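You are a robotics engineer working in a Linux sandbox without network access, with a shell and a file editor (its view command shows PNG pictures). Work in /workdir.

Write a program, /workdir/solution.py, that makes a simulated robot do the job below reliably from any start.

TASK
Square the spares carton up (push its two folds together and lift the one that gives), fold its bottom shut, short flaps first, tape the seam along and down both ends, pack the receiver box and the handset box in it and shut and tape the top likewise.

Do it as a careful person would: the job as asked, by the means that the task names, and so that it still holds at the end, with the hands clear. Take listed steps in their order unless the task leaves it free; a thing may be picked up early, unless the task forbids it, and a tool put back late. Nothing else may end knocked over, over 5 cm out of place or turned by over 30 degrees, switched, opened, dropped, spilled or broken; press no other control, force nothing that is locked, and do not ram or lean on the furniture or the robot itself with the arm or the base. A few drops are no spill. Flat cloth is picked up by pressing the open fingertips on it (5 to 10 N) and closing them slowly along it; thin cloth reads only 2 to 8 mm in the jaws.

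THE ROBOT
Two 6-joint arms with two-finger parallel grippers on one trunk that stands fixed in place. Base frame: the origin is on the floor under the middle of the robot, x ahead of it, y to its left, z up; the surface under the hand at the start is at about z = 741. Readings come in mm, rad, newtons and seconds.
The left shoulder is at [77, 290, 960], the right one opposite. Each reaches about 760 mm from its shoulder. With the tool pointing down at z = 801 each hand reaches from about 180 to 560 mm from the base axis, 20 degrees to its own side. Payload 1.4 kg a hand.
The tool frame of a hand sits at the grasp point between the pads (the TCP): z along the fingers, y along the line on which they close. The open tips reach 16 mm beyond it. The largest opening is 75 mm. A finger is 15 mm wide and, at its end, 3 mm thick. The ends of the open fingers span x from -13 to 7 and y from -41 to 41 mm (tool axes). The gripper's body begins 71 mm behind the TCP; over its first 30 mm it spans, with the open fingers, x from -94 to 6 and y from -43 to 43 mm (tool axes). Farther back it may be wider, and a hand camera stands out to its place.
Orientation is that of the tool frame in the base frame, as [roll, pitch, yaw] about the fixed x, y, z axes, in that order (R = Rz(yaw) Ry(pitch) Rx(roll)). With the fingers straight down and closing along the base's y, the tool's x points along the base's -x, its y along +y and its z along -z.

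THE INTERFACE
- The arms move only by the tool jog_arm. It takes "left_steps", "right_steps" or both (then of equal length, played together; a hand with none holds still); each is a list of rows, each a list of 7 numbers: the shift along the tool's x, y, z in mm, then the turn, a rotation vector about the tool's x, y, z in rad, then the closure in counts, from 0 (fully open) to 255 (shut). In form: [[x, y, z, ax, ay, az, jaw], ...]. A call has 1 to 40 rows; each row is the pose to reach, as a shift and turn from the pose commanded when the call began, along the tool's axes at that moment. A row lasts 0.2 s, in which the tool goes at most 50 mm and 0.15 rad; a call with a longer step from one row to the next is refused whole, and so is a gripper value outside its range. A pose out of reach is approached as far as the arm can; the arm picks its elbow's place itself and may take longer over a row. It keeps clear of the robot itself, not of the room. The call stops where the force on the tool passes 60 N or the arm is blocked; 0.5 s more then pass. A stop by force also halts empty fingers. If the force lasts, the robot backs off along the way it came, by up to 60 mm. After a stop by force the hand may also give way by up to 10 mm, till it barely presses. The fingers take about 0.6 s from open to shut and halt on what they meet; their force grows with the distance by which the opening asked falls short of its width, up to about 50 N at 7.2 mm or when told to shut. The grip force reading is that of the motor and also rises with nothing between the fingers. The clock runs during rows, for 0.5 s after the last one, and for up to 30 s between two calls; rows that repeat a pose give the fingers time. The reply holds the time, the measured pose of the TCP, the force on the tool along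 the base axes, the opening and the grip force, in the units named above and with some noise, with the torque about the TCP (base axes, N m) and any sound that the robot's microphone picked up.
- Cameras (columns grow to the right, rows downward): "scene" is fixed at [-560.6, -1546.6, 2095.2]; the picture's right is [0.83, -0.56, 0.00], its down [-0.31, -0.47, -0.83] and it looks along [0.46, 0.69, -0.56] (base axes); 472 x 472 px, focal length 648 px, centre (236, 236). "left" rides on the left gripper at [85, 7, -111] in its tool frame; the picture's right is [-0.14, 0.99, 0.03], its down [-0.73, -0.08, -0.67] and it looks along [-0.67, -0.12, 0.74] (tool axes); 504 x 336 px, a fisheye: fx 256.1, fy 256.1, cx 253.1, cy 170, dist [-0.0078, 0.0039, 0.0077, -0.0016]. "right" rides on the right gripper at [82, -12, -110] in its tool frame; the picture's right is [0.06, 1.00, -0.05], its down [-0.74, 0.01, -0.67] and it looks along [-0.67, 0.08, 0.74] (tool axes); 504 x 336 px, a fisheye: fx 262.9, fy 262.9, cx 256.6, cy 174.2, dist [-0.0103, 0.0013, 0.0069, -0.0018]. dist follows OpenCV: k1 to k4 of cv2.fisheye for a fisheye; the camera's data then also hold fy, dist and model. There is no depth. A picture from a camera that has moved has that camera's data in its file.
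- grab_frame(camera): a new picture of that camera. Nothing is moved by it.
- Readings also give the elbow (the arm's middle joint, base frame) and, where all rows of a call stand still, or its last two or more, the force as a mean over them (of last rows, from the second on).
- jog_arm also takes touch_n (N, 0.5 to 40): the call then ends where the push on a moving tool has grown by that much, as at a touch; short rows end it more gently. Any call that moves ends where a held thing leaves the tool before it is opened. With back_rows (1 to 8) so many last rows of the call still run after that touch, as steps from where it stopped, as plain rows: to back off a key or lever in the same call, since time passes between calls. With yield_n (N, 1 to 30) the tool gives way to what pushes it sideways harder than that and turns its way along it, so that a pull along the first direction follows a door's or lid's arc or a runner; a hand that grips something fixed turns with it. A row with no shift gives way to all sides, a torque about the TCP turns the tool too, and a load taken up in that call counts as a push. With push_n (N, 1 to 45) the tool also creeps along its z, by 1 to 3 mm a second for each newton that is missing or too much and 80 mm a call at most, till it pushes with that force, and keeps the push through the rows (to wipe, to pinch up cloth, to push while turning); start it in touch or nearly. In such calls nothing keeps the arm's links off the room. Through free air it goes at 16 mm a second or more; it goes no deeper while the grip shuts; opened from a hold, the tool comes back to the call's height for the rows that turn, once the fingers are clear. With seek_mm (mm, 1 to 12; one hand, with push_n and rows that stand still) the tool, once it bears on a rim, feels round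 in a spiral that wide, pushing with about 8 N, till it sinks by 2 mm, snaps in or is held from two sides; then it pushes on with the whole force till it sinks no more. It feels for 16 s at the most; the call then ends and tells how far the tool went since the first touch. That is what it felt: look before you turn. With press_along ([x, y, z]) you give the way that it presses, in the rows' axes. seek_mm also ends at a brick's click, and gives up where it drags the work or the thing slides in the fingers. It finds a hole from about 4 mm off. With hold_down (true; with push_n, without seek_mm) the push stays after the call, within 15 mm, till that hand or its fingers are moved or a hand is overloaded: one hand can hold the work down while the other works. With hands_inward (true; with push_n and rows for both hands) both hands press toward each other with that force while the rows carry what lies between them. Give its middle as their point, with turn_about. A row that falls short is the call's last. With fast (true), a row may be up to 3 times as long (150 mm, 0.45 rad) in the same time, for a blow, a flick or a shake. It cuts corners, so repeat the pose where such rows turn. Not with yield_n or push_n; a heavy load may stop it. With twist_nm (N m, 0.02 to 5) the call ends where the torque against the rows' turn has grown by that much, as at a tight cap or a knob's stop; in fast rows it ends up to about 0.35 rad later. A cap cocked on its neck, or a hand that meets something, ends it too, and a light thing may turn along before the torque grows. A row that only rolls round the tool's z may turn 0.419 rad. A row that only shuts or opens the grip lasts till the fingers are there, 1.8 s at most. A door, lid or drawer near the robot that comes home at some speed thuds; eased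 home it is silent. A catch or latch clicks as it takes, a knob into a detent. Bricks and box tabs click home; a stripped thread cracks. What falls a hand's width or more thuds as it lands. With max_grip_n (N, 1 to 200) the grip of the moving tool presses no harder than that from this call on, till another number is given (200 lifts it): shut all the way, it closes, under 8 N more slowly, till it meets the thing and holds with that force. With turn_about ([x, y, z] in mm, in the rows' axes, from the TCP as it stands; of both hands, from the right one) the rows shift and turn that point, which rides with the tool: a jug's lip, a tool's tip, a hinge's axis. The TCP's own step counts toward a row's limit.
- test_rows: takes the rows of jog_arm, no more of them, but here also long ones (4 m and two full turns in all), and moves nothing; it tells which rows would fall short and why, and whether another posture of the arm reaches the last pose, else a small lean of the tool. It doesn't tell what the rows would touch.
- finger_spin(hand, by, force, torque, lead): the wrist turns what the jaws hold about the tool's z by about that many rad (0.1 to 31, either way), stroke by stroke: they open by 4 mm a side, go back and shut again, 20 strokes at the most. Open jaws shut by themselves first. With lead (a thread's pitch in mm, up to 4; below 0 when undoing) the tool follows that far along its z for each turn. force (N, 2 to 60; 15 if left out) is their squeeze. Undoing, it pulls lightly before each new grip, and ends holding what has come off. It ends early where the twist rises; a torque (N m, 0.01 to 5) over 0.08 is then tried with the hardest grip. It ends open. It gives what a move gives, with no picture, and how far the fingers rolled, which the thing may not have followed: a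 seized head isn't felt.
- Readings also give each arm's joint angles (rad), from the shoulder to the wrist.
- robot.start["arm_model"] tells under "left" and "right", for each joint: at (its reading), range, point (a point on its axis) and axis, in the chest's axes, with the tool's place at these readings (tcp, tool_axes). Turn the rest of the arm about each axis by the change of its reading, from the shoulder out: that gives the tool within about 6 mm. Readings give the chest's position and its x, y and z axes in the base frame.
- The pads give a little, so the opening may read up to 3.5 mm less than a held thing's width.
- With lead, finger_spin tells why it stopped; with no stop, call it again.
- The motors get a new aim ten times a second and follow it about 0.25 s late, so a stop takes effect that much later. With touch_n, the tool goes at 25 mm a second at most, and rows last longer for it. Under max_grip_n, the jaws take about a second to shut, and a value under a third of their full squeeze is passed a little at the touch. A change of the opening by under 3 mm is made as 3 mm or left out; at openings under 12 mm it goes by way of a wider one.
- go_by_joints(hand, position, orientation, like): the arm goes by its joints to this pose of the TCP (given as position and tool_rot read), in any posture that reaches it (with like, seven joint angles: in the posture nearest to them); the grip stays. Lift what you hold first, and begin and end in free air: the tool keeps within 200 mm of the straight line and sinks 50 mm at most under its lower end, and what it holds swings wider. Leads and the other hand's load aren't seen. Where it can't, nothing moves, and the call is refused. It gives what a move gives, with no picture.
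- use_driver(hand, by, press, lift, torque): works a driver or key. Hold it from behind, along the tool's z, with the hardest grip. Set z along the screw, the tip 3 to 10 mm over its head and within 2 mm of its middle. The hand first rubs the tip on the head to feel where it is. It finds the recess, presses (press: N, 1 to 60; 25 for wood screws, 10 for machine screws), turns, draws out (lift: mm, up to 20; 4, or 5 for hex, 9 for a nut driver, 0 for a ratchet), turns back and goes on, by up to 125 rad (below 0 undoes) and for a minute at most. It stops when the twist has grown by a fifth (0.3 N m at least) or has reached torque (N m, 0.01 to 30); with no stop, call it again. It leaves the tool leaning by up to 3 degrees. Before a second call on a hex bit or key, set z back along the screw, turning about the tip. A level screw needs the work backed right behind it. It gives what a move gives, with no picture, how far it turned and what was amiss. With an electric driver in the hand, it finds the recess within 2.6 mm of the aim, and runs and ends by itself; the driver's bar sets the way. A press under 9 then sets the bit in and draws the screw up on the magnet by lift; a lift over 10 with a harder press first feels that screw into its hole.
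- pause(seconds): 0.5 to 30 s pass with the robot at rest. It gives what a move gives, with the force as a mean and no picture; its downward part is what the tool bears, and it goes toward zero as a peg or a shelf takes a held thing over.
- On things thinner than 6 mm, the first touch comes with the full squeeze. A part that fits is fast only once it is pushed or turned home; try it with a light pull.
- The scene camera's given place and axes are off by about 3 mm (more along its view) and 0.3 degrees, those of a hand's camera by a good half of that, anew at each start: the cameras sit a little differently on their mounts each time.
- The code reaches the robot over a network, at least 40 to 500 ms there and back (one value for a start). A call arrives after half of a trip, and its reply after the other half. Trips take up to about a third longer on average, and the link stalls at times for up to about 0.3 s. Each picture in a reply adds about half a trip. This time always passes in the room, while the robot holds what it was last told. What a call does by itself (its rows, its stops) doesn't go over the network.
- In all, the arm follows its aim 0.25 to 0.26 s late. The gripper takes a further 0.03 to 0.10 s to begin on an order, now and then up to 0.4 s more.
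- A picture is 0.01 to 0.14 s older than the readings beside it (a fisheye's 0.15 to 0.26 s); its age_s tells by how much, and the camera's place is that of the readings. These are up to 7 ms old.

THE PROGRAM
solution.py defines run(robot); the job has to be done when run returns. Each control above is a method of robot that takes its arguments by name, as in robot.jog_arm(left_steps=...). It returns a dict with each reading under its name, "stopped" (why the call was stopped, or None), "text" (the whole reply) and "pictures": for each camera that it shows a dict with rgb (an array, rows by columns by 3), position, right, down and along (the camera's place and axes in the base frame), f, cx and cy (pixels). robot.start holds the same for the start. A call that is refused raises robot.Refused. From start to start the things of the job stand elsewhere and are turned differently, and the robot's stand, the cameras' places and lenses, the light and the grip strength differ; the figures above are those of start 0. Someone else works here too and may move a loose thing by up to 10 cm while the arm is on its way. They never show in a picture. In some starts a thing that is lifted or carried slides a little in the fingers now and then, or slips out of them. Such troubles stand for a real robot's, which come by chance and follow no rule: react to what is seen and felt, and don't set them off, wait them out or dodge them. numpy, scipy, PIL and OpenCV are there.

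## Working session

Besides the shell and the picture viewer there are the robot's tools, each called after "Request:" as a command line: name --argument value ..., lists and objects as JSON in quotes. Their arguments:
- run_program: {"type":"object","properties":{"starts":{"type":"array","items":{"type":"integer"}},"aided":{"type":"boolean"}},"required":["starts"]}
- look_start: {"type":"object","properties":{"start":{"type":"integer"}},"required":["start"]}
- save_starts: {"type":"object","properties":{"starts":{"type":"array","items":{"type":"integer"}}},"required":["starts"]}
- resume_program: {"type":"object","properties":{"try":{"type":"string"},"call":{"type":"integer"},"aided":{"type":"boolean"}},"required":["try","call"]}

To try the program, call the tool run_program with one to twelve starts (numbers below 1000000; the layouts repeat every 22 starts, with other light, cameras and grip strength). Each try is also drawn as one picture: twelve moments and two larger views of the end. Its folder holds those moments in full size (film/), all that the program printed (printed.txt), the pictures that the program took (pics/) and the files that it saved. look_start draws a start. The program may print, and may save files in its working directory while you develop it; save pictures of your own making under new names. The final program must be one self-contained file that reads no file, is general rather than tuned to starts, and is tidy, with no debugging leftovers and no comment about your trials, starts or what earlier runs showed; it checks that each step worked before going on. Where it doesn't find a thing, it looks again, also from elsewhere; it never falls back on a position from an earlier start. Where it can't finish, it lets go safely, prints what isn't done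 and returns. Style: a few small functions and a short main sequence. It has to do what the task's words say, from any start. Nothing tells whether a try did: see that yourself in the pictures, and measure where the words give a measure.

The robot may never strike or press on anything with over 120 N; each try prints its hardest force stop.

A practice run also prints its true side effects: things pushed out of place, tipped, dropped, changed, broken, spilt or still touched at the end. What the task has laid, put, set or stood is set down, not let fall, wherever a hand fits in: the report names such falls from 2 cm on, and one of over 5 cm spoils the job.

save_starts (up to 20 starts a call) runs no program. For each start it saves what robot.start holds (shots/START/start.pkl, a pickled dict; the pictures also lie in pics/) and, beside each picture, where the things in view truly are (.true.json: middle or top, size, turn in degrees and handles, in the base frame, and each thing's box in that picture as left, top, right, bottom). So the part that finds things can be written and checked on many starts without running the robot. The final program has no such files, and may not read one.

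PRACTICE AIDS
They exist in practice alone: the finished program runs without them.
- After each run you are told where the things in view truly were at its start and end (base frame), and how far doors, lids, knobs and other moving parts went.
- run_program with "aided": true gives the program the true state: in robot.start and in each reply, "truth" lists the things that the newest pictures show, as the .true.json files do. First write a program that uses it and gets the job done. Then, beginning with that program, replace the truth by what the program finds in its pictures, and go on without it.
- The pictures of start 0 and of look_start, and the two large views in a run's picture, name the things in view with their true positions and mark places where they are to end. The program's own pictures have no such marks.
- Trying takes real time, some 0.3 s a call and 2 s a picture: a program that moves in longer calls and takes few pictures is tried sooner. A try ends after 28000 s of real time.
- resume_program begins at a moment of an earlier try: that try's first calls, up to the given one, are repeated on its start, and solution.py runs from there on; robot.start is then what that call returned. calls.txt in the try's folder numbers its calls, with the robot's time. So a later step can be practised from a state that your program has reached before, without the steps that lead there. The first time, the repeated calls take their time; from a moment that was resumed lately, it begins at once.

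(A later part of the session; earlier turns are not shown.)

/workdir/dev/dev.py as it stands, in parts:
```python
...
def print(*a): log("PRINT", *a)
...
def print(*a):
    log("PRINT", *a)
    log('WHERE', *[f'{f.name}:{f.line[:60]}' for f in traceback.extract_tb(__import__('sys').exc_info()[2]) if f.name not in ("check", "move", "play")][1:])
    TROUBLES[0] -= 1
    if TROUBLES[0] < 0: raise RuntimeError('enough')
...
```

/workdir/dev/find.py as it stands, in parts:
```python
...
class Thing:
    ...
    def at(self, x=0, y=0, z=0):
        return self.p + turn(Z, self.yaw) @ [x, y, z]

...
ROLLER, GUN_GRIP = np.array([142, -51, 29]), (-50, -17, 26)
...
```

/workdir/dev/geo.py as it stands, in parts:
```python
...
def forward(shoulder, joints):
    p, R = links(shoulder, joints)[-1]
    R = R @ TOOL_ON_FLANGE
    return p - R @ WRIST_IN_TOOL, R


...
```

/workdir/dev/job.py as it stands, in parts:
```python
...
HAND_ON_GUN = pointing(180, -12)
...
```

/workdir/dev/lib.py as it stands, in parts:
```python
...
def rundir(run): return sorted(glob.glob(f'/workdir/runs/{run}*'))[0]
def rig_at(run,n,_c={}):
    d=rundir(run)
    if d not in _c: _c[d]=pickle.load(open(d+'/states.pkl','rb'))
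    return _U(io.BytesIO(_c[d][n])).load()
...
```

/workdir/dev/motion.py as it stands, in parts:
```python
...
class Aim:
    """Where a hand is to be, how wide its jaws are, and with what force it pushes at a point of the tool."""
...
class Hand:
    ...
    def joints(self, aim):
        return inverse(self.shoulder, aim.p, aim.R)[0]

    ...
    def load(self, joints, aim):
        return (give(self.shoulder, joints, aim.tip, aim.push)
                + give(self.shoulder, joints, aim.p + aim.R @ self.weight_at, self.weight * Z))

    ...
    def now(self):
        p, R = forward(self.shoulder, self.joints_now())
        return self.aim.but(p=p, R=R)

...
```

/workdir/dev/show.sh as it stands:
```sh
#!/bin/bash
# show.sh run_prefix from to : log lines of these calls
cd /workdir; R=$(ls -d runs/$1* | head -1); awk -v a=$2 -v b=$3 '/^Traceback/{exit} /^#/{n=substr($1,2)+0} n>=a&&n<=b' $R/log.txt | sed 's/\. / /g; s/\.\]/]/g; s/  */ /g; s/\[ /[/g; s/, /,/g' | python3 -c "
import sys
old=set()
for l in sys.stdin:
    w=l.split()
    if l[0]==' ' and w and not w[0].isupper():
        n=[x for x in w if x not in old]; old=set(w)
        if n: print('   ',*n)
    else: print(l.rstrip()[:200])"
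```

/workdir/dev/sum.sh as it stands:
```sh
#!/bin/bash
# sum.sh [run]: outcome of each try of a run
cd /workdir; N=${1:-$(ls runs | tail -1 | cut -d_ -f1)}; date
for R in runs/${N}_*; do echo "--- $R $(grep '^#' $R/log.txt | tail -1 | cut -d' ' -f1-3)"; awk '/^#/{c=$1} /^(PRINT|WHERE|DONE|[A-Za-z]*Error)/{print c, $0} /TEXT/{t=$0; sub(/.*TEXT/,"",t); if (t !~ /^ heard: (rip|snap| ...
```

Request:
run_program --starts '[138,141,145,148,149,150,151,152,153]' --aided true

```text
start 138: the program ran to its end; ended at 2073 s after 951 calls; force stops 0; side effects: none; picture: runs/108_start138/film.png
truly, at the start (base frame, mm): spares carton middle [492.0, -257.0, 735.0], turned -92.0 degrees; receiver box middle [612.0, -33.0, 752.0], turned 74.0 degrees; spares carton inside top [448.0, -255.0, 807.0], turned -92.0 degrees; handset box middle [620.0, 138.0, 749.0], turned 0.0 degrees; spares carton left bottom flap middle [411.0, -223.0, 741.0], turned to 0.0 degrees (shut 90.0, open 0.0); spares carton front bottom flap middle [406.0, -253.0, 735.0], turned to 0.0 degrees (shut 90.0, open 0.0); spares carton back bottom flap middle [400.0, -393.0, 744.0], turned to 0.0 degrees (shut 90.0, open 0.0); spares carton left wall middle [493.0, -226.0, 741.0], turned to 2.0 degrees (shut 90.0, open 0.0); spares carton back wall middle [486.0, -396.0, 744.0], turned to 178.0 degrees (shut 90.0, open 0.0); spares carton left top flap middle [576.0, -230.0, 741.0], turned to 0.0 degrees (shut 90.0, open 0.0); spares carton front top flap middle [578.0, -260.0, 735.0], turned to 0.0 degrees (shut 90.0, open 0.0); spares carton back top flap middle [573.0, -400.0, 744.0], turned to 0.0 degrees (shut 90.0, open 0.0)
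truly, at the end (base frame, mm): spares carton middle [501.0, -31.0, 786.0], turned -33.0 degrees; blue tape gun middle [640.0, -674.0, 762.0], turned 74.0 degrees
truly, parts that move: spares carton left bottom flap turns from 90 (shut) to 0 (open) degrees: 0 at the start, 0 to 154.4 on the way, 89.7 at the end; spares carton front bottom flap turns from 90 (shut) to 0 (open) degrees: 0 at the start, -1.2 to 90.4 on the way, 90 at the end; spares carton back bottom flap turns from 90 (shut) to 0 (open) degrees: 0 at the start, 0 to 90.5 on the way, 90 at the end; spares carton left wall turns from 90 (shut) to 0 (open) degrees: 2 at the start, 2 to 135 on the way, 87.2 at the end; spares carton back wall turns from 90 (shut) to 0 (open) degrees: 178 at the start, 45 to 178 on the way, 92.8 at the end; spares carton left top flap turns from 90 (shut) to 0 (open) degrees: 0 at the start, -80.2 to 150.9 on the way, 91.1 at the end; spares carton front top flap turns from 90 (shut) to 0 (open) degrees: 0 at the start, -9.2 to 90.4 on the way, 90.3 at the end; spares carton back top flap turns from 90 (shut) to 0 (open) degrees: 0 at the start, -11.4 to 90.4 on the way, 90.3 at the end

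start 141: the program ran to its end; ended at 1833 s after 777 calls; force stops 0; side effects: none; picture: runs/108_start141/film.png
truly, at the start (base frame, mm): spares carton middle [450.0, -85.0, 744.0], turned -69.0 degrees; receiver box middle [386.0, 134.0, 759.0], turned -41.0 degrees; spares carton inside top [408.0, -101.0, 816.0], turned -69.0 degrees; handset box middle [598.0, 100.0, 756.0], turned 53.0 degrees; spares carton front bottom flap middle [369.0, -116.0, 744.0], turned to 0.0 degrees (shut 90.0, open 0.0); spares carton back bottom flap middle [420.0, -247.0, 753.0], turned to 0.0 degrees (shut 90.0, open 0.0); spares carton left bottom flap middle [362.0, -87.0, 750.0], turned to 0.0 degrees (shut 90.0, open 0.0); spares carton right bottom flap middle [435.0, -273.0, 746.0], turned to -0.0 degrees (shut 90.0, open 0.0); spares carton back wall middle [501.0, -215.0, 753.0], turned to 178.0 degrees (shut 90.0, open 0.0); spares carton left wall middle [439.0, -57.0, 750.0], turned to 2.0 degrees (shut 90.0, open 0.0); spares carton right wall middle [512.0, -243.0, 746.0], turned to 2.0 degrees (shut 90.0, open 0.0); spares carton left top flap middle [515.0, -27.0, 750.0], turned to 0.0 degrees (shut 90.0, open 0.0); spares carton front top flap middle [530.0, -53.0, 744.0], turned to 0.0 degrees (shut 90.0, open 0.0); spares carton back top flap middle [581.0, -184.0, 753.0], turned to 0.0 degrees (shut 90.0, open 0.0); spares carton right top flap middle [588.0, -213.0, 746.0], turned to -0.0 degrees (shut 90.0, open 0.0); blue tape gun middle [591.0, -473.0, 771.0], turned -16.0 degrees
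truly, at the end (base frame, mm): spares carton middle [491.0, -7.0, 795.0], turned -54.0 degrees; receiver box middle [419.0, -95.0, 766.0], turned -55.0 degrees; spares carton back top flap middle [399.0, -82.0, 871.0], turned to 44.8 degrees (shut 90.0, open 0.0); spares carton back wall middle [379.0, -97.0, 795.0], turned to 92.7 degrees (shut 90.0, open 0.0); spares carton right top flap middle [473.0, -106.0, 842.0], turned to 88.5 degrees (shut 90.0, open 0.0); spares carton right wall middle [495.0, -134.0, 795.0], turned to 87.3 degrees (shut 90.0, open 0.0); spares carton front top flap middle [471.0, -22.0, 870.0], turned to 45.6 degrees (shut 90.0, open 0.0); spares carton left top flap middle [397.0, 2.0, 841.0], turned to 91.4 degrees (shut 90.0, open 0.0); spares carton left wall middle [375.0, 30.0, 795.0], turned to 87.3 degrees (shut 90.0, open 0.0)
truly, parts that move: spares carton front bottom flap turns from 90 (shut) to 0 (open) degrees: 0 at the start, -0.7 to 90.4 on the way, 90 at the end; spares carton back bottom flap turns from 90 (shut) to 0 (open) degrees: 0 at the start, 0 to 90.4 on the way, 90 at the end; spares carton left bottom flap turns from 90 (shut) to 0 (open) degrees: 0 at the start, 0 to 149.5 on the way, 89.7 at the end; spares carton right bottom flap turns from 90 (shut) to 0 (open) degrees: -0 at the start, -0.1 to 162.7 on the way, 89.7 at the end; spares carton back wall turns from 90 (shut) to 0 (open) degrees: 178 at the start, 45 to 178 on the way, 92.7 at the end; spares carton left wall turns from 90 (shut) to 0 (open) degrees: 2 at the start, 2 to 135 on the way, 87.3 at the end; spares carton right wall turns from 90 (shut) to 0 (open) degrees: 2 at the start, 2 to 135 on the way, 87.3 at the end; spares carton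 left top flap turns from 90 (shut) to 0 (open) degrees: 0 at the start, -68.4 to 151.3 on the way, 91.4 at the end

start 145: the program ran to its end; ended at 1248 s after 454 calls; force stops 0; side effects: none; picture: runs/108_start145/film.png
truly, at the start (base frame, mm): spares carton middle [424.0, -281.0, 746.0], turned 25.0 degrees; receiver box middle [518.0, -39.0, 761.0], turned 68.0 degrees; spares carton inside top [442.0, -321.0, 817.0], turned 25.0 degrees; handset box middle [356.0, -39.0, 758.0], turned -100.0 degrees; spares carton left wall middle [396.0, -293.0, 752.0], turned to 2.0 degrees (shut 90.0, open 0.0); spares carton left top flap middle [362.0, -218.0, 752.0], turned to 0.0 degrees (shut 90.0, open 0.0); spares carton left bottom flap middle [431.0, -368.0, 752.0], turned to 0.0 degrees (shut 90.0, open 0.0); spares carton front top flap middle [388.0, -202.0, 746.0], turned to 0.0 degrees (shut 90.0, open 0.0); spares carton front bottom flap middle [460.0, -359.0, 746.0], turned to 0.0 degrees (shut 90.0, open 0.0); spares carton back wall middle [551.0, -222.0, 754.0], turned to 178.0 degrees (shut 90.0, open 0.0); spares carton back top flap middle [515.0, -144.0, 754.0], turned to 0.0 degrees (shut 90.0, open 0.0); spares carton back bottom flap middle [587.0, -301.0, 754.0], turned to 0.0 degrees (shut 90.0, open 0.0); blue tape gun middle [443.0, -619.0, 773.0], turned 30.0 degrees; spares carton right top flap middle [544.0, -135.0, 748.0], turned to -0.0 degrees (shut 90.0, open 0.0)
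truly, at the end (base frame, mm): spares carton middle [509.0, -38.0, 796.0], turned -37.0 degrees; blue tape gun middle [446.0, -622.0, 773.0], turned 30.0 degrees
truly, parts that move: spares carton left wall turns from 90 (shut) to 0 (open) degrees: 2 at the start, 2 to 135 on the way, 87.6 at the end; spares carton left top flap turns from 90 (shut) to 0 (open) degrees: 0 at the start, -80.1 to 153.1 on the way, 92.5 at the end; spares carton left bottom flap turns from 90 (shut) to 0 (open) degrees: 0 at the start, 0 to 152 on the way, 89.7 at the end; spares carton front top flap turns from 90 (shut) to 0 (open) degrees: 0 at the start, -9 to 90.4 on the way, 90.4 at the end; spares carton front bottom flap turns from 90 (shut) to 0 (open) degrees: 0 at the start, -0.8 to 90.4 on the way, 90 at the end; spares carton back wall turns from 90 (shut) to 0 (open) degrees: 178 at the start, 45 to 178 on the way, 92.4 at the end; spares carton back top flap turns from 90 (shut) to 0 (open) degrees: 0 at the start, -11.9 to 90.4 on the way, 90.3 at the end; spares carton back bottom flap turns from 90 (shut) to 0 (open) degrees: 0 at the start, 0 to 90.4 on the way, 90 at the end

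start 148: the program ran to its end; ended at 1860 s after 809 calls; force stops 0; side effects: none; picture: runs/108_start148/film.png
truly, at the start (base frame, mm): spares carton middle [378.0, -114.0, 748.0], turned -26.0 degrees; receiver box middle [277.0, 82.0, 764.0], turned 80.0 degrees; spares carton inside top [359.0, -154.0, 819.0], turned -26.0 degrees; handset box middle [429.0, 195.0, 761.0], turned -11.0 degrees; spares carton left bottom flap middle [316.0, -176.0, 754.0], turned to 0.0 degrees (shut 90.0, open 0.0); spares carton front bottom flap middle [341.0, -192.0, 748.0], turned to 0.0 degrees (shut 90.0, open 0.0); spares carton left wall middle [351.0, -101.0, 754.0], turned to 2.0 degrees (shut 90.0, open 0.0); spares carton left top flap middle [387.0, -27.0, 754.0], turned to 0.0 degrees (shut 90.0, open 0.0); spares carton back bottom flap middle [467.0, -252.0, 756.0], turned to 0.0 degrees (shut 90.0, open 0.0); spares carton front top flap middle [416.0, -36.0, 748.0], turned to 0.0 degrees (shut 90.0, open 0.0); spares carton back wall middle [505.0, -175.0, 756.0], turned to 178.0 degrees (shut 90.0, open 0.0); spares carton back top flap middle [542.0, -97.0, 756.0], turned to 0.0 degrees (shut 90.0, open 0.0); blue tape gun middle [580.0, -513.0, 775.0], turned 46.0 degrees
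truly, at the end (base frame, mm): spares carton middle [537.0, 8.0, 798.0], turned -87.0 degrees; receiver box middle [415.0, 350.0, 764.0], turned -177.0 degrees; spares carton inside top [465.0, 5.0, 754.0], turned -87.0 degrees; handset box middle [420.0, 408.0, 761.0], turned 2.0 degrees; spares carton left top flap middle [459.0, 127.0, 874.0], turned to -36.8 degrees (shut 90.0, open 0.0); spares carton left wall middle [460.0, 105.0, 798.0], turned to 88.9 degrees (shut 90.0, open 0.0); spares carton left bottom flap middle [462.0, 70.0, 751.0], turned to 90.0 degrees (shut 90.0, open 0.0); spares carton back top flap middle [393.0, -1.0, 885.0], turned to 0.5 degrees (shut 90.0, open 0.0); spares carton back wall middle [393.0, -1.0, 798.0], turned to 91.1 degrees (shut 90.0, open 0.0); spares carton front top flap middle [536.0, 8.0, 885.0], turned to 0.8 degrees (shut 90.0, open 0.0); spares carton back bottom flap middle [429.0, 1.0, 748.0], turned to 90.3 degrees (shut 90.0, open 0.0); spares carton front bottom flap middle [501.0, 7.0, 748.0], turned to 90.3 degrees (shut 90.0, open 0.0); spares carton right top flap middle [471.0, -118.0, 875.0], turned to -33.0 degrees (shut 90.0, open 0.0)
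truly, parts that move: spares carton left bottom flap turns from 90 (shut) to 0 (open) degrees: 0 at the start, 0 to 144.3 on the way, 90 at the end; spares carton front bottom flap turns from 90 (shut) to 0 (open) degrees: 0 at the start, -0.8 to 90.5 on the way, 90.3 at the end; spares carton left wall turns from 90 (shut) to 0 (open) degrees: 2 at the start, 2 to 135 on the way, 88.9 at the end; spares carton left top flap turns from 90 (shut) to 0 (open) degrees: 0 at the start, -73.4 to 2.6 on the way, -36.8 at the end; spares carton back bottom flap turns from 90 (shut) to 0 (open) degrees: 0 at the start, 0 to 90.4 on the way, 90.3 at the end; spares carton front top flap turns from 90 (shut) to 0 (open) degrees: 0 at the start, -0.5 to 1.7 on the way, 0.8 at the end; spares carton back wall turns from 90 (shut) to 0 (open) degrees: 178 at the start, 45 to 178 on the way, 91.1 at the end; spares carton back top flap turns from 90 (shut) to 0 (open) degrees: 0 at the start, -0.6 to 2.2 on the way, 0.5 at the end

start 149: the program ran to its end; ended at 1680 s after 651 calls; force stops 0; side effects: sp carton is still touched; picture: runs/108_start149/film.png
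truly, at the start (base frame, mm): receiver box middle [656.0, 91.0, 764.0], turned 177.0 degrees; spares carton inside top [430.0, -89.0, 820.0], turned -122.0 degrees; handset box middle [401.0, 180.0, 761.0], turned 81.0 degrees; spares carton back bottom flap middle [321.0, -186.0, 757.0], turned to 0.0 degrees (shut 90.0, open 0.0); spares carton back wall middle [394.0, -231.0, 757.0], turned to 178.0 degrees (shut 90.0, open 0.0); spares carton right bottom flap middle [308.0, -213.0, 750.0], turned to -0.0 degrees (shut 90.0, open 0.0); spares carton right wall middle [378.0, -257.0, 750.0], turned to 2.0 degrees (shut 90.0, open 0.0); spares carton front bottom flap middle [394.0, -67.0, 748.0], turned to 0.0 degrees (shut 90.0, open 0.0); spares carton back top flap middle [467.0, -277.0, 757.0], turned to 0.0 degrees (shut 90.0, open 0.0); spares carton left bottom flap middle [413.0, -43.0, 754.0], turned to 0.0 degrees (shut 90.0, open 0.0); spares carton right top flap middle [448.0, -300.0, 750.0], turned to -0.0 degrees (shut 90.0, open 0.0); spares carton left wall middle [483.0, -87.0, 754.0], turned to 2.0 degrees (shut 90.0, open 0.0); spares carton front top flap middle [541.0, -158.0, 748.0], turned to 0.0 degrees (shut 90.0, open 0.0); spares carton left top flap middle [554.0, -130.0, 754.0], turned to 0.0 degrees (shut 90.0, open 0.0); blue tape gun middle [503.0, -539.0, 775.0], turned 76.0 degrees
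truly, at the end (base frame, mm): spares carton middle [211.0, -22.0, 850.0], turned -63.0 degrees; receiver box middle [416.0, 426.0, 764.0], turned -178.0 degrees; handset box middle [411.0, 344.0, 761.0], turned 2.0 degrees; blue tape gun middle [724.0, -277.0, 775.0], turned 124.0 degrees; carton leaflet middle [895.0, -139.0, 879.0], turned -79.0 degrees; spares carton left bottom flap middle [233.0, 67.0, 902.0], turned to 89.7 degrees (shut 90.0, open 0.0); spares carton left wall middle [228.0, 99.0, 853.0], turned to 87.2 degrees (shut 90.0, open 0.0); spares carton back bottom flap middle [297.0, 24.0, 920.0], turned to 89.2 degrees (shut 90.0, open 0.0); spares carton back wall middle [338.0, 40.0, 876.0], turned to 92.8 degrees (shut 90.0, open 0.0); spares carton left top flap middle [245.0, 98.0, 772.0], turned to 0.9 degrees (shut 90.0, open 0.0); spares carton right top flap middle [337.0, -81.0, 793.0], turned to 0.4 degrees (shut 90.0, open 0.0); spares carton front bottom flap middle [231.0, -4.0, 907.0], turned to 89.0 degrees (shut 90.0, open 0.0); spares carton right wall middle [321.0, -81.0, 874.0], turned to 87.2 degrees (shut 90.0, open 0.0); spares carton back top flap middle [355.0, 39.0, 792.0], turned to 0.1 degrees (shut 90.0, open 0.0)
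truly, parts that move: spares carton back bottom flap turns from 90 (shut) to 0 (open) degrees: 0 at the start, 0 to 90.5 on the way, 89.2 at the end; spares carton back wall turns from 90 (shut) to 0 (open) degrees: 178 at the start, 45 to 178 on the way, 92.8 at the end; spares carton right bottom flap turns from 90 (shut) to 0 (open) degrees: -0 at the start, -0 to 162.7 on the way, 98 at the end; spares carton right wall turns from 90 (shut) to 0 (open) degrees: 2 at the start, 2 to 135 on the way, 87.2 at the end; spares carton front bottom flap turns from 90 (shut) to 0 (open) degrees: 0 at the start, -0.9 to 90.4 on the way, 89 at the end; spares carton back top flap turns from 90 (shut) to 0 (open) degrees: 0 at the start, -0.7 to 1.6 on the way, 0.1 at the end; spares carton left bottom flap turns from 90 (shut) to 0 (open) degrees: 0 at the start, 0 to 147.2 on the way, 89.7 at the end; spares carton right top flap turns from 90 (shut) to 0 (open) degrees: -0 at the start, -0.1 to 0.5 on the way, 0.4 at the end

start 150: the program ran to its end; ended at 1134 s after 437 calls; force stops 0; side effects: none; picture: runs/108_start150/film.png
truly, at the start (base frame, mm): spares carton middle [400.0, -87.0, 737.0], turned -86.0 degrees; receiver box middle [541.0, 118.0, 754.0], turned 78.0 degrees; spares carton inside top [355.0, -90.0, 808.0], turned -86.0 degrees; handset box middle [370.0, 162.0, 751.0], turned 178.0 degrees; spares carton front bottom flap middle [314.0, -93.0, 737.0], turned to 0.0 degrees (shut 90.0, open 0.0); spares carton left bottom flap middle [316.0, -62.0, 743.0], turned to 0.0 degrees (shut 90.0, open 0.0); spares carton back bottom flap middle [322.0, -232.0, 745.0], turned to 0.0 degrees (shut 90.0, open 0.0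); spares carton left wall middle [398.0, -57.0, 743.0], turned to 2.0 degrees (shut 90.0, open 0.0); spares carton back wall middle [408.0, -227.0, 745.0], turned to 178.0 degrees (shut 90.0, open 0.0); spares carton left top flap middle [480.0, -52.0, 743.0], turned to 0.0 degrees (shut 90.0, open 0.0); spares carton front top flap middle [486.0, -82.0, 737.0], turned to 0.0 degrees (shut 90.0, open 0.0); spares carton back top flap middle [494.0, -222.0, 745.0], turned to 0.0 degrees (shut 90.0, open 0.0)
truly, at the end (base frame, mm): spares carton middle [509.0, -37.0, 787.0], turned -37.0 degrees; blue tape gun middle [565.0, -541.0, 764.0], turned 62.0 degrees
truly, parts that move: spares carton front bottom flap turns from 90 (shut) to 0 (open) degrees: 0 at the start, -0.5 to 90.4 on the way, 90 at the end; spares carton left bottom flap turns from 90 (shut) to 0 (open) degrees: 0 at the start, 0 to 146.2 on the way, 89.7 at the end; spares carton back bottom flap turns from 90 (shut) to 0 (open) degrees: 0 at the start, 0 to 90.4 on the way, 90 at the end; spares carton left wall turns from 90 (shut) to 0 (open) degrees: 2 at the start, 2 to 135 on the way, 88.7 at the end; spares carton back wall turns from 90 (shut) to 0 (open) degrees: 178 at the start, 45 to 178 on the way, 91.3 at the end; spares carton left top flap turns from 90 (shut) to 0 (open) degrees: 0 at the start, -69.4 to 151.9 on the way, 91.8 at the end; spares carton front top flap turns from 90 (shut) to 0 (open) degrees: 0 at the start, -8.8 to 90.4 on the way, 90.4 at the end; spares carton back top flap turns from 90 (shut) to 0 (open) degrees: 0 at the start, -11.6 to 90.5 on the way, 90.4 at the end

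start 151: the program ran to its end; ended at 1244 s after 437 calls; force stops 0; side effects: none; picture: runs/108_start151/film.png
truly, at the start (base frame, mm): spares carton middle [430.0, 17.0, 743.0], turned -74.0 degrees; receiver box middle [424.0, 266.0, 758.0], turned -47.0 degrees; spares carton inside top [387.0, 5.0, 814.0], turned -74.0 degrees; handset box middle [661.0, 218.0, 755.0], turned 143.0 degrees; spares carton front bottom flap middle [347.0, -6.0, 743.0], turned to 0.0 degrees (shut 90.0, open 0.0); spares carton left bottom flap middle [343.0, 24.0, 749.0], turned to 0.0 degrees (shut 90.0, open 0.0); spares carton back bottom flap middle [385.0, -141.0, 751.0], turned to 0.0 degrees (shut 90.0, open 0.0); spares carton left wall middle [422.0, 46.0, 749.0], turned to 2.0 degrees (shut 90.0, open 0.0); spares carton back wall middle [468.0, -118.0, 751.0], turned to 178.0 degrees (shut 90.0, open 0.0); spares carton left top flap middle [501.0, 68.0, 749.0], turned to 0.0 degrees (shut 90.0, open 0.0); spares carton front top flap middle [513.0, 41.0, 743.0], turned to 0.0 degrees (shut 90.0, open 0.0); spares carton back top flap middle [551.0, -94.0, 751.0], turned to 0.0 degrees (shut 90.0, open 0.0); blue tape gun middle [503.0, -358.0, 770.0], turned 2.0 degrees
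truly, at the end (base frame, mm): spares carton middle [506.0, -33.0, 793.0], turned -37.0 degrees; blue tape gun middle [506.0, -356.0, 770.0], turned 1.0 degrees; spares carton back wall middle [423.0, -150.0, 793.0], turned to 91.6 degrees (shut 90.0, open 0.0); spares carton back top flap middle [444.0, -121.0, 844.0], turned to 90.4 degrees (shut 90.0, open 0.0); spares carton right top flap middle [517.0, -132.0, 839.0], turned to 91.4 degrees (shut 90.0, open 0.0); spares carton right wall middle [546.0, -152.0, 793.0], turned to 88.4 degrees (shut 90.0, open 0.0); spares carton left top flap middle [412.0, -50.0, 839.0], turned to 91.8 degrees (shut 90.0, open 0.0); spares carton front top flap middle [485.0, -61.0, 844.0], turned to 90.4 degrees (shut 90.0, open 0.0); spares carton left wall middle [383.0, -30.0, 793.0], turned to 88.4 degrees (shut 90.0, open 0.0)
truly, parts that move: spares carton front bottom flap turns from 90 (shut) to 0 (open) degrees: 0 at the start, -0.3 to 90.7 on the way, 90 at the end; spares carton left bottom flap turns from 90 (shut) to 0 (open) degrees: 0 at the start, 0 to 152.4 on the way, 89.7 at the end; spares carton back bottom flap turns from 90 (shut) to 0 (open) degrees: 0 at the start, 0 to 90.5 on the way, 90 at the end; spares carton left wall turns from 90 (shut) to 0 (open) degrees: 2 at the start, 2 to 135 on the way, 88.4 at the end; spares carton back wall turns from 90 (shut) to 0 (open) degrees: 178 at the start, 45 to 178 on the way, 91.6 at the end; spares carton left top flap turns from 90 (shut) to 0 (open) degrees: 0 at the start, -70.8 to 152 on the way, 91.8 at the end; spares carton front top flap turns from 90 (shut) to 0 (open) degrees: 0 at the start, -10.1 to 90.4 on the way, 90.4 at the end; spares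 carton back top flap turns from 90 (shut) to 0 (open) degrees: 0 at the start, -12.6 to 90.5 on the way, 90.4 at the end

start 152: the program ran to its end; ended at 1184 s after 447 calls; force stops 0; side effects: none; picture: runs/108_start152/film.png
truly, at the start (base frame, mm): spares carton middle [493.0, -108.0, 747.0], turned -78.0 degrees; receiver box middle [354.0, 100.0, 763.0], turned -170.0 degrees; spares carton inside top [449.0, -117.0, 819.0], turned -78.0 degrees; handset box middle [568.0, 137.0, 760.0], turned -28.0 degrees; spares carton front bottom flap middle [408.0, -126.0, 747.0], turned to 0.0 degrees (shut 90.0, open 0.0); spares carton back bottom flap middle [437.0, -263.0, 756.0], turned to 0.0 degrees (shut 90.0, open 0.0); spares carton left bottom flap middle [406.0, -95.0, 754.0], turned to 0.0 degrees (shut 90.0, open 0.0); spares carton back wall middle [521.0, -245.0, 756.0], turned to 178.0 degrees (shut 90.0, open 0.0); spares carton left wall middle [486.0, -79.0, 754.0], turned to 2.0 degrees (shut 90.0, open 0.0); spares carton left top flap middle [567.0, -62.0, 754.0], turned to 0.0 degrees (shut 90.0, open 0.0); spares carton front top flap middle [577.0, -90.0, 747.0], turned to 0.0 degrees (shut 90.0, open 0.0); spares carton back top flap middle [606.0, -227.0, 756.0], turned to 0.0 degrees (shut 90.0, open 0.0); blue tape gun middle [646.0, -397.0, 775.0], turned 20.0 degrees
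truly, at the end (base frame, mm): spares carton middle [507.0, -34.0, 798.0], turned -39.0 degrees; blue tape gun middle [648.0, -401.0, 775.0], turned 20.0 degrees; spares carton right wall middle [544.0, -156.0, 798.0], turned to 87.8 degrees (shut 90.0, open 0.0); spares carton right top flap middle [515.0, -134.0, 845.0], turned to 90.3 degrees (shut 90.0, open 0.0); spares carton back wall middle [421.0, -150.0, 798.0], turned to 92.2 degrees (shut 90.0, open 0.0); spares carton back top flap middle [443.0, -122.0, 849.0], turned to 90.3 degrees (shut 90.0, open 0.0); spares carton front top flap middle [484.0, -62.0, 849.0], turned to 90.4 degrees (shut 90.0, open 0.0); spares carton left top flap middle [413.0, -50.0, 844.0], turned to 91.1 degrees (shut 90.0, open 0.0)
truly, parts that move: spares carton front bottom flap turns from 90 (shut) to 0 (open) degrees: 0 at the start, -0.6 to 90.4 on the way, 90 at the end; spares carton back bottom flap turns from 90 (shut) to 0 (open) degrees: 0 at the start, 0 to 90.4 on the way, 90 at the end; spares carton left bottom flap turns from 90 (shut) to 0 (open) degrees: 0 at the start, 0 to 154.3 on the way, 89.7 at the end; spares carton back wall turns from 90 (shut) to 0 (open) degrees: 178 at the start, 45 to 178 on the way, 92.2 at the end; spares carton left wall turns from 90 (shut) to 0 (open) degrees: 2 at the start, 2 to 135 on the way, 87.8 at the end; spares carton left top flap turns from 90 (shut) to 0 (open) degrees: 0 at the start, -70.1 to 150.9 on the way, 91.1 at the end; spares carton front top flap turns from 90 (shut) to 0 (open) degrees: 0 at the start, -10.8 to 90.4 on the way, 90.4 at the end; spares carton back top flap turns from 90 (shut) to 0 (open) degrees: 0 at the start, -12.6 to 90.4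 on the way, 90.3 at the end

start 153: the program ran to its end; ended at 1245 s after 442 calls; force stops 0; side effects: none; picture: runs/108_start153/film.png
truly, at the start (base frame, mm): spares carton middle [469.0, -154.0, 746.0], turned -85.0 degrees; receiver box middle [401.0, 78.0, 762.0], turned -115.0 degrees; spares carton inside top [424.0, -158.0, 817.0], turned -85.0 degrees; handset box middle [555.0, 38.0, 759.0], turned 174.0 degrees; spares carton left bottom flap middle [384.0, -132.0, 752.0], turned to 0.0 degrees (shut 90.0, open 0.0); spares carton front bottom flap middle [383.0, -162.0, 746.0], turned to 0.0 degrees (shut 90.0, open 0.0); spares carton back bottom flap middle [395.0, -301.0, 754.0], turned to 0.0 degrees (shut 90.0, open 0.0); spares carton left wall middle [466.0, -124.0, 752.0], turned to 2.0 degrees (shut 90.0, open 0.0); spares carton back wall middle [481.0, -294.0, 754.0], turned to 178.0 degrees (shut 90.0, open 0.0); spares carton left top flap middle [548.0, -117.0, 752.0], turned to 0.0 degrees (shut 90.0, open 0.0); spares carton front top flap middle [555.0, -147.0, 746.0], turned to 0.0 degrees (shut 90.0, open 0.0); spares carton back top flap middle [567.0, -286.0, 754.0], turned to 0.0 degrees (shut 90.0, open 0.0)
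truly, at the end (base frame, mm): spares carton middle [506.0, -38.0, 796.0], turned -35.0 degrees; blue tape gun middle [457.0, -607.0, 773.0], turned 51.0 degrees
truly, parts that move: spares carton left bottom flap turns from 90 (shut) to 0 (open) degrees: 0 at the start, 0 to 147.8 on the way, 89.7 at the end; spares carton front bottom flap turns from 90 (shut) to 0 (open) degrees: 0 at the start, -1 to 90.4 on the way, 90 at the end; spares carton back bottom flap turns from 90 (shut) to 0 (open) degrees: 0 at the start, 0 to 90.5 on the way, 90 at the end; spares carton left wall turns from 90 (shut) to 0 (open) degrees: 2 at the start, 2 to 135 on the way, 88.1 at the end; spares carton back wall turns from 90 (shut) to 0 (open) degrees: 178 at the start, 45 to 178 on the way, 91.9 at the end; spares carton left top flap turns from 90 (shut) to 0 (open) degrees: 0 at the start, -79.8 to 153.4 on the way, 92.7 at the end; spares carton front top flap turns from 90 (shut) to 0 (open) degrees: 0 at the start, -9.6 to 90.4 on the way, 90.4 at the end; spares carton back top flap turns from 90 (shut) to 0 (open) degrees: 0 at the start, -12.2 to 90.4 on the way, 90.4 at the end
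```

```bash
cd /workdir && dev/sum.sh 108 | grep -v "stops so far: [0-9]*, the hardest at [0-9]* N$" | sed -E 's/WHERE (.*)/W \1/; s/([a-z_]+):[^:]* ([a-z_]+):/\1>\2:/g' | cut -c1-130
```

```text
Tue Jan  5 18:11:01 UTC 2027
--- runs/108_start138 #949 release 2072
#69 PRINT Trouble: the receiver box is not where it was.
#69 W park>carry:take(rig, hand, thing, lambda>take:aim = straddle(rig, hand, thing, grip) straddle:check(in_sight(hand, thing, (3
#165 PRINT Trouble: the tape gun is not where it was put.
#165 W move_gun>carry:check(in_sight(hand, thing, (50, 50, 30)), f"the {thing.name
#230 PRINT Trouble: the tape gun is out of reach.
#230 W move_gun>carry:take(rig, hand, thing, lambda>take:aim = straddle(rig, hand, thing, grip) straddle:rig.swing({hand: looking_
#300 carry  stopped in row 4 (right hand): the held thing left the tool; the commanded pose is now the measured one
#302 PRINT Trouble: a move was stopped.
#302 W move_gun>carry:rig.move({hand: hand.aim.shifted(70 * Z)})
#692 PRINT Trouble: the tape gun has slipped in the fingers.
#692 W tape>lay_tape:check(np.linalg.norm(slip) < 3.2, "the tape gun has slipped 
#799 put  heard: thud | stopped in row 28 (right hand): the held thing left the tool; the commanded pose is now the measured one
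#801 PRINT Trouble: a move was stopped.
#801 W put_back>put:rig.swing({hand>swing:self.move(paths, speed, rest)
#865 PRINT Trouble: the tape gun is not in the fingers.
#865 W move_gun>carry:take(rig, hand, thing, lambda>take:check(-10 < hand.width() - thing.across < 22, f"the {thing.n
#949 DONE 622 MB
--- runs/108_start141 #777 carry 1833
#397 lay_tape  heard: thud | stopped in row 16 (right hand): the held thing left the tool; the commanded pose is now the measured 
#399 PRINT Trouble: a move was stopped.
#399 W tape>lay_tape:rig.swing({left>right: roller(150, 40, 8)} swing:self.move(paths, speed, rest)
#453 PRINT Trouble: the tape gun is out of reach.
#453 W tape>move_gun:carry(rig, right, gun, within_reach(right, gun, gun.spot), d carry>lambda: aims()[0]) take>straddle:rig.swing
#507 PRINT Trouble: the tape gun is out of reach.
#507 W tape>move_gun:carry(rig, right, gun, within_reach(right, gun, gun.spot), d carry>lambda: aims()[0]) take>straddle:rig.swing
#561 PRINT Trouble: the tape gun is out of reach.
#561 W tape>move_gun:carry(rig, right, gun, within_reach(right, gun, gun.spot), d carry>lambda: aims()[0]) take>straddle:rig.swing
#615 PRINT Trouble: the tape gun is out of reach.
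#615 W tape>move_gun:carry(rig, right, gun, within_reach(right, gun, gun.spot), d carry>lambda: aims()[0]) take>straddle:rig.swing
#669 PRINT Trouble: the tape gun is out of reach.
#669 W tape>move_gun:carry(rig, right, gun, within_reach(right, gun, gun.spot), d carry>lambda: aims()[0]) take>straddle:rig.swing
#723 PRINT Trouble: the tape gun is out of reach.
#723 W tape>move_gun:carry(rig, right, gun, within_reach(right, gun, gun.spot), d carry>lambda: aims()[0]) take>straddle:rig.swing
#777 PRINT Trouble: the tape gun is out of reach.
#777 W tape>move_gun:carry(rig, right, gun, within_reach(right, gun, gun.spot), d carry>lambda: aims()[0]) take>straddle:rig.swing
#777 RuntimeError: enough
--- runs/108_start145 #452 release 1247
#452 DONE 367 MB
--- runs/108_start148 #809 take 1859
#298 PRINT Trouble: the fingers do not get round the receiver box.
#298 W pack>lay_in:take(rig, left, box, grip) take>straddle:raise Trouble(f"the fingers do not get round the {thing.name
#371 PRINT Trouble: the fingers do not get round the receiver box.
#371 W pack>lay_in:take(rig, left, box, grip) take>straddle:raise Trouble(f"the fingers do not get round the {thing.name
#444 PRINT Trouble: the fingers do not get round the receiver box.
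#444 W pack>lay_in:take(rig, left, box, grip) take>straddle:raise Trouble(f"the fingers do not get round the {thing.name
#517 PRINT Trouble: the fingers do not get round the receiver box.
#517 W pack>lay_in:take(rig, left, box, grip) take>straddle:raise Trouble(f"the fingers do not get round the {thing.name
#590 PRINT Trouble: the fingers do not get round the receiver box.
#590 W pack>lay_in:take(rig, left, box, grip) take>straddle:raise Trouble(f"the fingers do not get round the {thing.name
#663 PRINT Trouble: the fingers do not get round the receiver box.
#663 W pack>lay_in:take(rig, left, box, grip) take>straddle:raise Trouble(f"the fingers do not get round the {thing.name
#736 PRINT Trouble: the fingers do not get round the receiver box.
#736 W pack>lay_in:take(rig, left, box, grip) take>straddle:raise Trouble(f"the fingers do not get round the {thing.name
#809 PRINT Trouble: the fingers do not get round the receiver box.
#809 W pack>lay_in:take(rig, left, box, grip) take>straddle:raise Trouble(f"the fingers do not get round the {thing.name
#809 RuntimeError: enough
--- runs/108_start149 #650 take 1679
#199 tape  stopped in row 6 (right hand): the held thing left the tool; the commanded pose is now the measured one
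#201 PRINT Trouble: a move was stopped.
#201 W tape:rig.move({right: [right.aim.shifted(70 * Z), right.aim.shift
#271 PRINT Trouble: the tape gun has slipped in the fingers.
#271 W tape>lay_tape:check(np.linalg.norm(slip) < 3.2, "the tape gun has slipped 
#366 put  heard: thud | stopped in row 4 (right hand): the held thing left the tool; the commanded pose is now the measured one
#368 PRINT Trouble: a move was stopped.
#368 W put_back>put:rig.swing({hand>swing:self.move(paths, speed, rest)
#425 PRINT Trouble: the carton does not look as it should.
#425 W tape>see_flaps:return see_carton(rig, lambda *angles>see_carton:raise Trouble("the carton does not look as it should")
#482 PRINT Trouble: the tape gun is not where it was.
#482 W tape>move_gun:carry(rig, right, gun, within_reach(right, gun, gun.spot), d carry>lambda: aims()[0]) take>straddle:check(in_
#538 PRINT Trouble: the tape gun is not where it was.
#538 W tape>move_gun:carry(rig, right, gun, within_reach(right, gun, gun.spot), d carry>lambda: aims()[0]) take>straddle:check(in_
#594 PRINT Trouble: the tape gun is not where it was.
#594 W tape>move_gun:carry(rig, right, gun, within_reach(right, gun, gun.spot), d carry>lambda: aims()[0]) take>straddle:check(in_
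#650 PRINT Trouble: the tape gun is not where it was.
#650 W tape>move_gun:carry(rig, right, gun, within_reach(right, gun, gun.spot), d carry>lambda: aims()[0]) take>straddle:check(in_
#650 RuntimeError: enough
--- runs/108_start150 #435 release 1134
#435 DONE 360 MB
--- runs/108_start151 #435 release 1243
#435 DONE 360 MB
--- runs/108_start152 #445 release 1183
#304 lay_in  the left forearm leant on something, up to 4 N
#445 DONE 361 MB
--- runs/108_start153 #440 release 1244
#440 DONE 361 MB
```

```bash
cd /workdir && dev/show.sh 108_start141 393 400 | cut -c1-170; dev/show.sh 108_start141 450 453 | cut -c1-150; echo; dev/show.sh 108_start149 364 369 | cut -c1-170; echo;  dev/show.sh 108_start148 52 90 | grep -v "^ *[a-z][A-Z]=[-0-9 a-zA-Z=]*$" | cut -c1-130
```

```text
#394 tape 1130 R [395 -540 959] e [-2 1 -4] w22
    bT=45 rT=88 rW=87 spa[508,-32,795]y-37t90 rec[458,-128,766]y-36t0 han[500,-65,763]y143t0 blu[412,-491,958]y46t0
#395 see_carton 1132 L [453 190 1272] e [1 0 -3] w0
 SEEN carton [467 -91.2] -36.6 err [-0 0.3] -0.1 clarity 0.93
#397 lay_tape 1138 L [419 -55 932] e [51 96 135] w41 f [31 2 -31] R [587 -181 887] e [-83 -38 96] w0 f [34 40 -35] TEXT heard: thud | stopped in row 16 (right hand): the 
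    fT=46 lT=91 lW=87 spa[491,-7,795]y-54t90 rec[419,-95,766]y-55t3 han[485,-52,763]y132t0 blu[746,-290,771]y128t0
#398 anchor 1138
#399 anchor 1140
PRINT Trouble: a move was stopped.
WHERE tape:lay_tape(rig,top,seat) lay_tape:rig.swing({left: astride(85,72),right: roller(150,40,8)} swing:self.move(paths,speed,rest)
#450 look_round 1231 L [310 365 984] e [-1 2 0] w0 R [310 -365 988] e [-3 2 3] w0 f [1 0 -2]
    bT=45 fT=46 lT=91 lW=87 rT=88 rW=87 spa[491,-7,795]y-54t90 rec[419,-95,766]y-55t3
 SEEN tape gun [744.1 -290.3] 128.6 err [-1.9 -0.3] 0.6 clarity 0.88
 ROLL 0 [744.1 -290.3 128.6]
#453 carry 1240 L [320 367 1048] e [-2 1 1] w0
PRINT Trouble: the tape gun is out of reach.
WHERE tape:move_gun(rig,GUN_SPOT) move_gun:carry(rig,right,gun,within_reach(right,gun,gun.spot),d carry:take(rig,hand,thing,lambda: aims()[0]) take:ai

#364 lay_tape 1021 L [446 206 1282] e [-3 1 -2] w0
#365 lay_tape 1027 R [572 -177 978] e [2 0 -1] w22
    lB=91 lW=87 rB=98 rW=87 spa[404,-147,868]y-34t90 rec[416,426,764]y-178t0 han[411,344,761]y2t0 blu[630,-216,1114]y134t91
#366 put 1029 R [467 -608 841] e [159 355 304] w0 f [-48 -13 -23] TEXT heard: thud | stopped in row 4 (right hand): the held thing left the tool; the commanded pose is no
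    spa[211,-22,850]y-63t80 blu[724,-277,775]y124t0
#367 anchor 1031
#368 anchor 1032
PRINT Trouble: a move was stopped.
WHERE put_back:put(rig,hand,hand.taken_at) put:rig.swing({hand: aim.shifted(70 * Z,width=0)}) swing:self.move(paths,speed,rest)

#52 take 125 L [286 126 915] e [1 -1 0] w75
 SEEN receiver box [278.9 86.1] 79.3 err [1.9 4.1] -0.7 clarity 0.94
 SIZES [116.9 56.1]
#54 take 128 L [279 86 885] e [1 -1 0] w75
#55 take 130 L [279 86 770] e [-1 0 0] w75
#56 take 134 L [279 86 770] e [-1 1 -2] w55
    spa[378,-114,748]y-26t0 rec[276,82,764]y80t0 han[429,195,761]y-11t0 blu[580,-513,775]y46t0
#57 carry 135 L [279 86 840] e [0 0 1] w55
    rec[277,82,836]y80t0
#58 put 139 L [420 350 840] e [-1 -1 3] w55
    rec[416,347,842]y-180t2
#59 put 142 L [420 350 768] e [2 1 29] w48 f [0 0 -15]
    rec[417,349,764]y-180t0
#60 release 143 L [420 350 770] e [2 -6 5] w75 f [0 1 -3]
    rec[418,327,778]y-179t75
#61 release 147 L [380 350 915] e [0 -2 1] w75
    rec[417,321,774]y-179t90
 SEEN receiver box [426.4 326.3] 0.0 err [9.4 5.3] -1.0 clarity 0.57
 SIZES [127.5 50.1]
#63 carry 150 R [317 -362 1054] e [0 -1 0] w0
#64 take 153 L [392 206 915] e [-2 -1 2] w75
 SEEN handset box [430.7 198.9] -11.4 err [1.7 3.9] -0.4 clarity 0.94
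 SIZES [139.3 53.3]
#66 take 156 L [431 199 885] e [1 -1 1] w75
#67 take 158 L [431 199 770] e [-1 -1 0] w75
#68 take 162 L [431 199 770] e [-2 0 -2] w51
    han[429,196,761]y-11t0
#69 carry 164 L [431 199 840] e [0 1 2] w51
    han[430,197,835]y-11t0
#70 put 166 L [420 405 840] e [0 -1 0] w51
    han[417,402,833]y1t0
#71 put 168 L [420 405 768] e [1 0 2] w51
    han[419,403,763]y1t0
#72 release 169 L [420 405 770] e [0 0 0] w74
    han[419,402,761]y1t0
#73 release 173 L [380 405 915] e [-1 -1 -1] w74
 SEEN handset box [422.5 406.5] -0.1 err [3.5 4.5] -1.1 clarity 0.94
 SIZES [140 53.4]
#75 see_carton 180 L [451 196 1274] e [0 1 3] w0 R [447 -184 1280] e [2 -1 -1] w0
 SEEN carton [442.4 -141.8] -26.2 clarity 0.98
#78 shove 188 L [345 36 828] e [1 1 1] w72 R [540 -319 828] e [1 -1 0] w75
    blu[580,-513,775]y46t0
#79 shove 197 L [561 116 775] e [-1 0 -2] w72 R [329 -216 775] e [0 -3 0] w75
#80 shove 199 L [561 116 828] e [-1 1 -8] w72 f [-1 0 2] R [329 -216 828] e [0 -2 1] w75
#81 see_carton 208 L [451 196 1274] e [0 2 -1] w0 R [447 -184 1280] e [-3 1 3] w0
#82 see_carton 209 L [451 196 1274] e [0 2 -1] w0 R [447 -184 1280] e [-3 1 3] w0
 SEEN carton [452.8 -51.4] -85.5 clarity 0.98
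#85 carry 214 L [318 374 1050] e [0 1 -1] w0
#86 take 220 R [541 -528 916] e [1 -1 4] w75
    blu[580,-513,775]y46t0
 SEEN tape gun [576.1 -510.9] 46.6 err [-3.9 2.1] 0.6 clarity 0.94
#88 take 223 R [539 -566 885] e [1 0 3] w75
#89 take 225 R [554 -559 772] e [-1 0 1] w75
#90 take 228 R [554 -559 772] e [-1 1 -5] w22
    blu[579,-511,775]y46t0
```

```bash
cd /workdir && cat > dev/t58.py <<'EOF'
exec(open('/workdir/dev/lib.py').read())
import re
def gunpose(a):
    G=a.R@HAND_ON_GUN.T; return a.p+G@(np.array([0,0,29])-GUN_GRIP),G
for run,n in (('097_start89',583),('098_start93',439),('106_start113',495),('108_start138',799),('108_start141',397),('108_start149',366),('108_start149',199),('107_start141',433),('098_start103',406)):
    try: rig=rig_at(run,n)
    except Exception as e: print(run,e); continue
    a=rig.right.now(); p,G=gunpose(a)
    rec=pickle.load(open(rundir(run)+'/rec.pkl','rb'))
    T=[(k-n,[int(x) for x in t['centre']],round(t['yaw']),t.get('tilt')) for k,_,r,_ in rec if n<=k<n+60 for t in r.get('truth',[]) if t['name']=='blue tape gun']
    print(run,n,'gun',p.round(),'nose',G[:,0],'face',G[:,2],'->',T[0],T[-1])
rig=rig_at('108_start141',396); h=rig.right; r2=rig_at('108_start150',[k for k in range(380,420) if rig_at('108_start150',k).right.aim.at[2]!=0 and rig_at('108_start150',k).right.weight][0])
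j0,j1=h.joints(h.aim),r2.right.joints(r2.right.aim); print(j0,j1)
for s in np.linspace(0,1,9):
    p,G=gunpose(Aim(*forward(h.shoulder,j0+s*(j1-j0)),0)); print(p.round(),G[:,0],G[:,2])
EOF
python3 dev/t58.py
```

```text
097_start89 583 gun [ 550. -442.  930.] nose [-0.  1. -0.] face [-0.6 -0.   0.8] -> (0, [760, -328, 776], 103, 176) (59, [731, -346, 776], 99, 176)
098_start93 439 gun [ 555. -433.  914.] nose [-0.1  1.  -0.1] face [-0.6 -0.   0.8] -> (0, [755, -278, 766], 92, 177) (34, [734, -285, 765], 89, 175)
106_start113 495 gun [ 562. -346.  991.] nose [-0.5  0.7 -0.5] face [-0.8 -0.3  0.4] -> (0, [707, -289, 773], 126, 0) (34, [707, -289, 773], 126, 0)
108_start138 799 gun [ 508. -494.  871.] nose [0.4 0.9 0.1] face [-0.2  0.   1. ] -> (0, [662, -456, 762], 99, 0) (55, [662, -456, 762], 99, 0)
108_start141 397 gun [ 554. -360.  998.] nose [-0.5  0.8 -0.4] face [-0.8 -0.2  0.5] -> (0, [746, -290, 771], 128, 0) (34, [746, -290, 771], 128, 0)
108_start149 366 gun [ 622. -256. 1093.] nose [-0.3  0.2 -0.9] face [-0.7 -0.7  0. ] -> (0, [724, -277, 775], 124, 0) (34, [724, -277, 775], 124, 0)
108_start149 199 gun [ 480. -533.  872.] nose [0.7 0.7 0. ] face [-0.  0.  1.] -> (0, [487, -559, 775], 54, 0) (55, [487, -559, 775], 54, 0)
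107_start141 433 gun [ 486. -519.  833.] nose [-0.9  0.1 -0.4] face [-0.4  0.   0.9] -> (0, [565, -595, 770], 18, 176) (59, [549, -571, 770], 12, 175)
098_start103 406 gun [ 475. -544.  839.] nose [0.7 0.7 0. ] face [-0. -0.  1.] -> (0, [515, -585, 781], 48, 90) (59, [515, -585, 781], 48, 90)
[-47.2  30.3 -14.6  75.4  11.6  86.2] [ -6.1  34.3 -18.    6.6  58.1 -11.6]
[ 417. -492.  962.] [0.7 0.7 0. ] [ 0. -0.  1.]
[ 449. -464.  968.] [0.4 0.9 0.1] [-0.2  0.   1. ]
[ 477. -436.  972.] [0.1 1.  0. ] [-0.4  0.   0.9]
[ 502. -408.  974.] [-0.2  1.  -0.1] [-0.6 -0.   0.8]
[ 528. -380.  975.] [-0.4  0.9 -0.3] [-0.8 -0.1  0.6]
[ 556. -350.  978.] [-0.5  0.7 -0.5] [-0.8 -0.3  0.5]
[ 586. -318.  984.] [-0.5  0.5 -0.7] [-0.8 -0.5  0.3]
[ 617. -279.  998.] [-0.4  0.2 -0.9] [-0.8 -0.6  0.1]
[ 645. -232. 1020.] [-0.1  0.1 -1. ] [-0.6 -0.8 -0. ]
```

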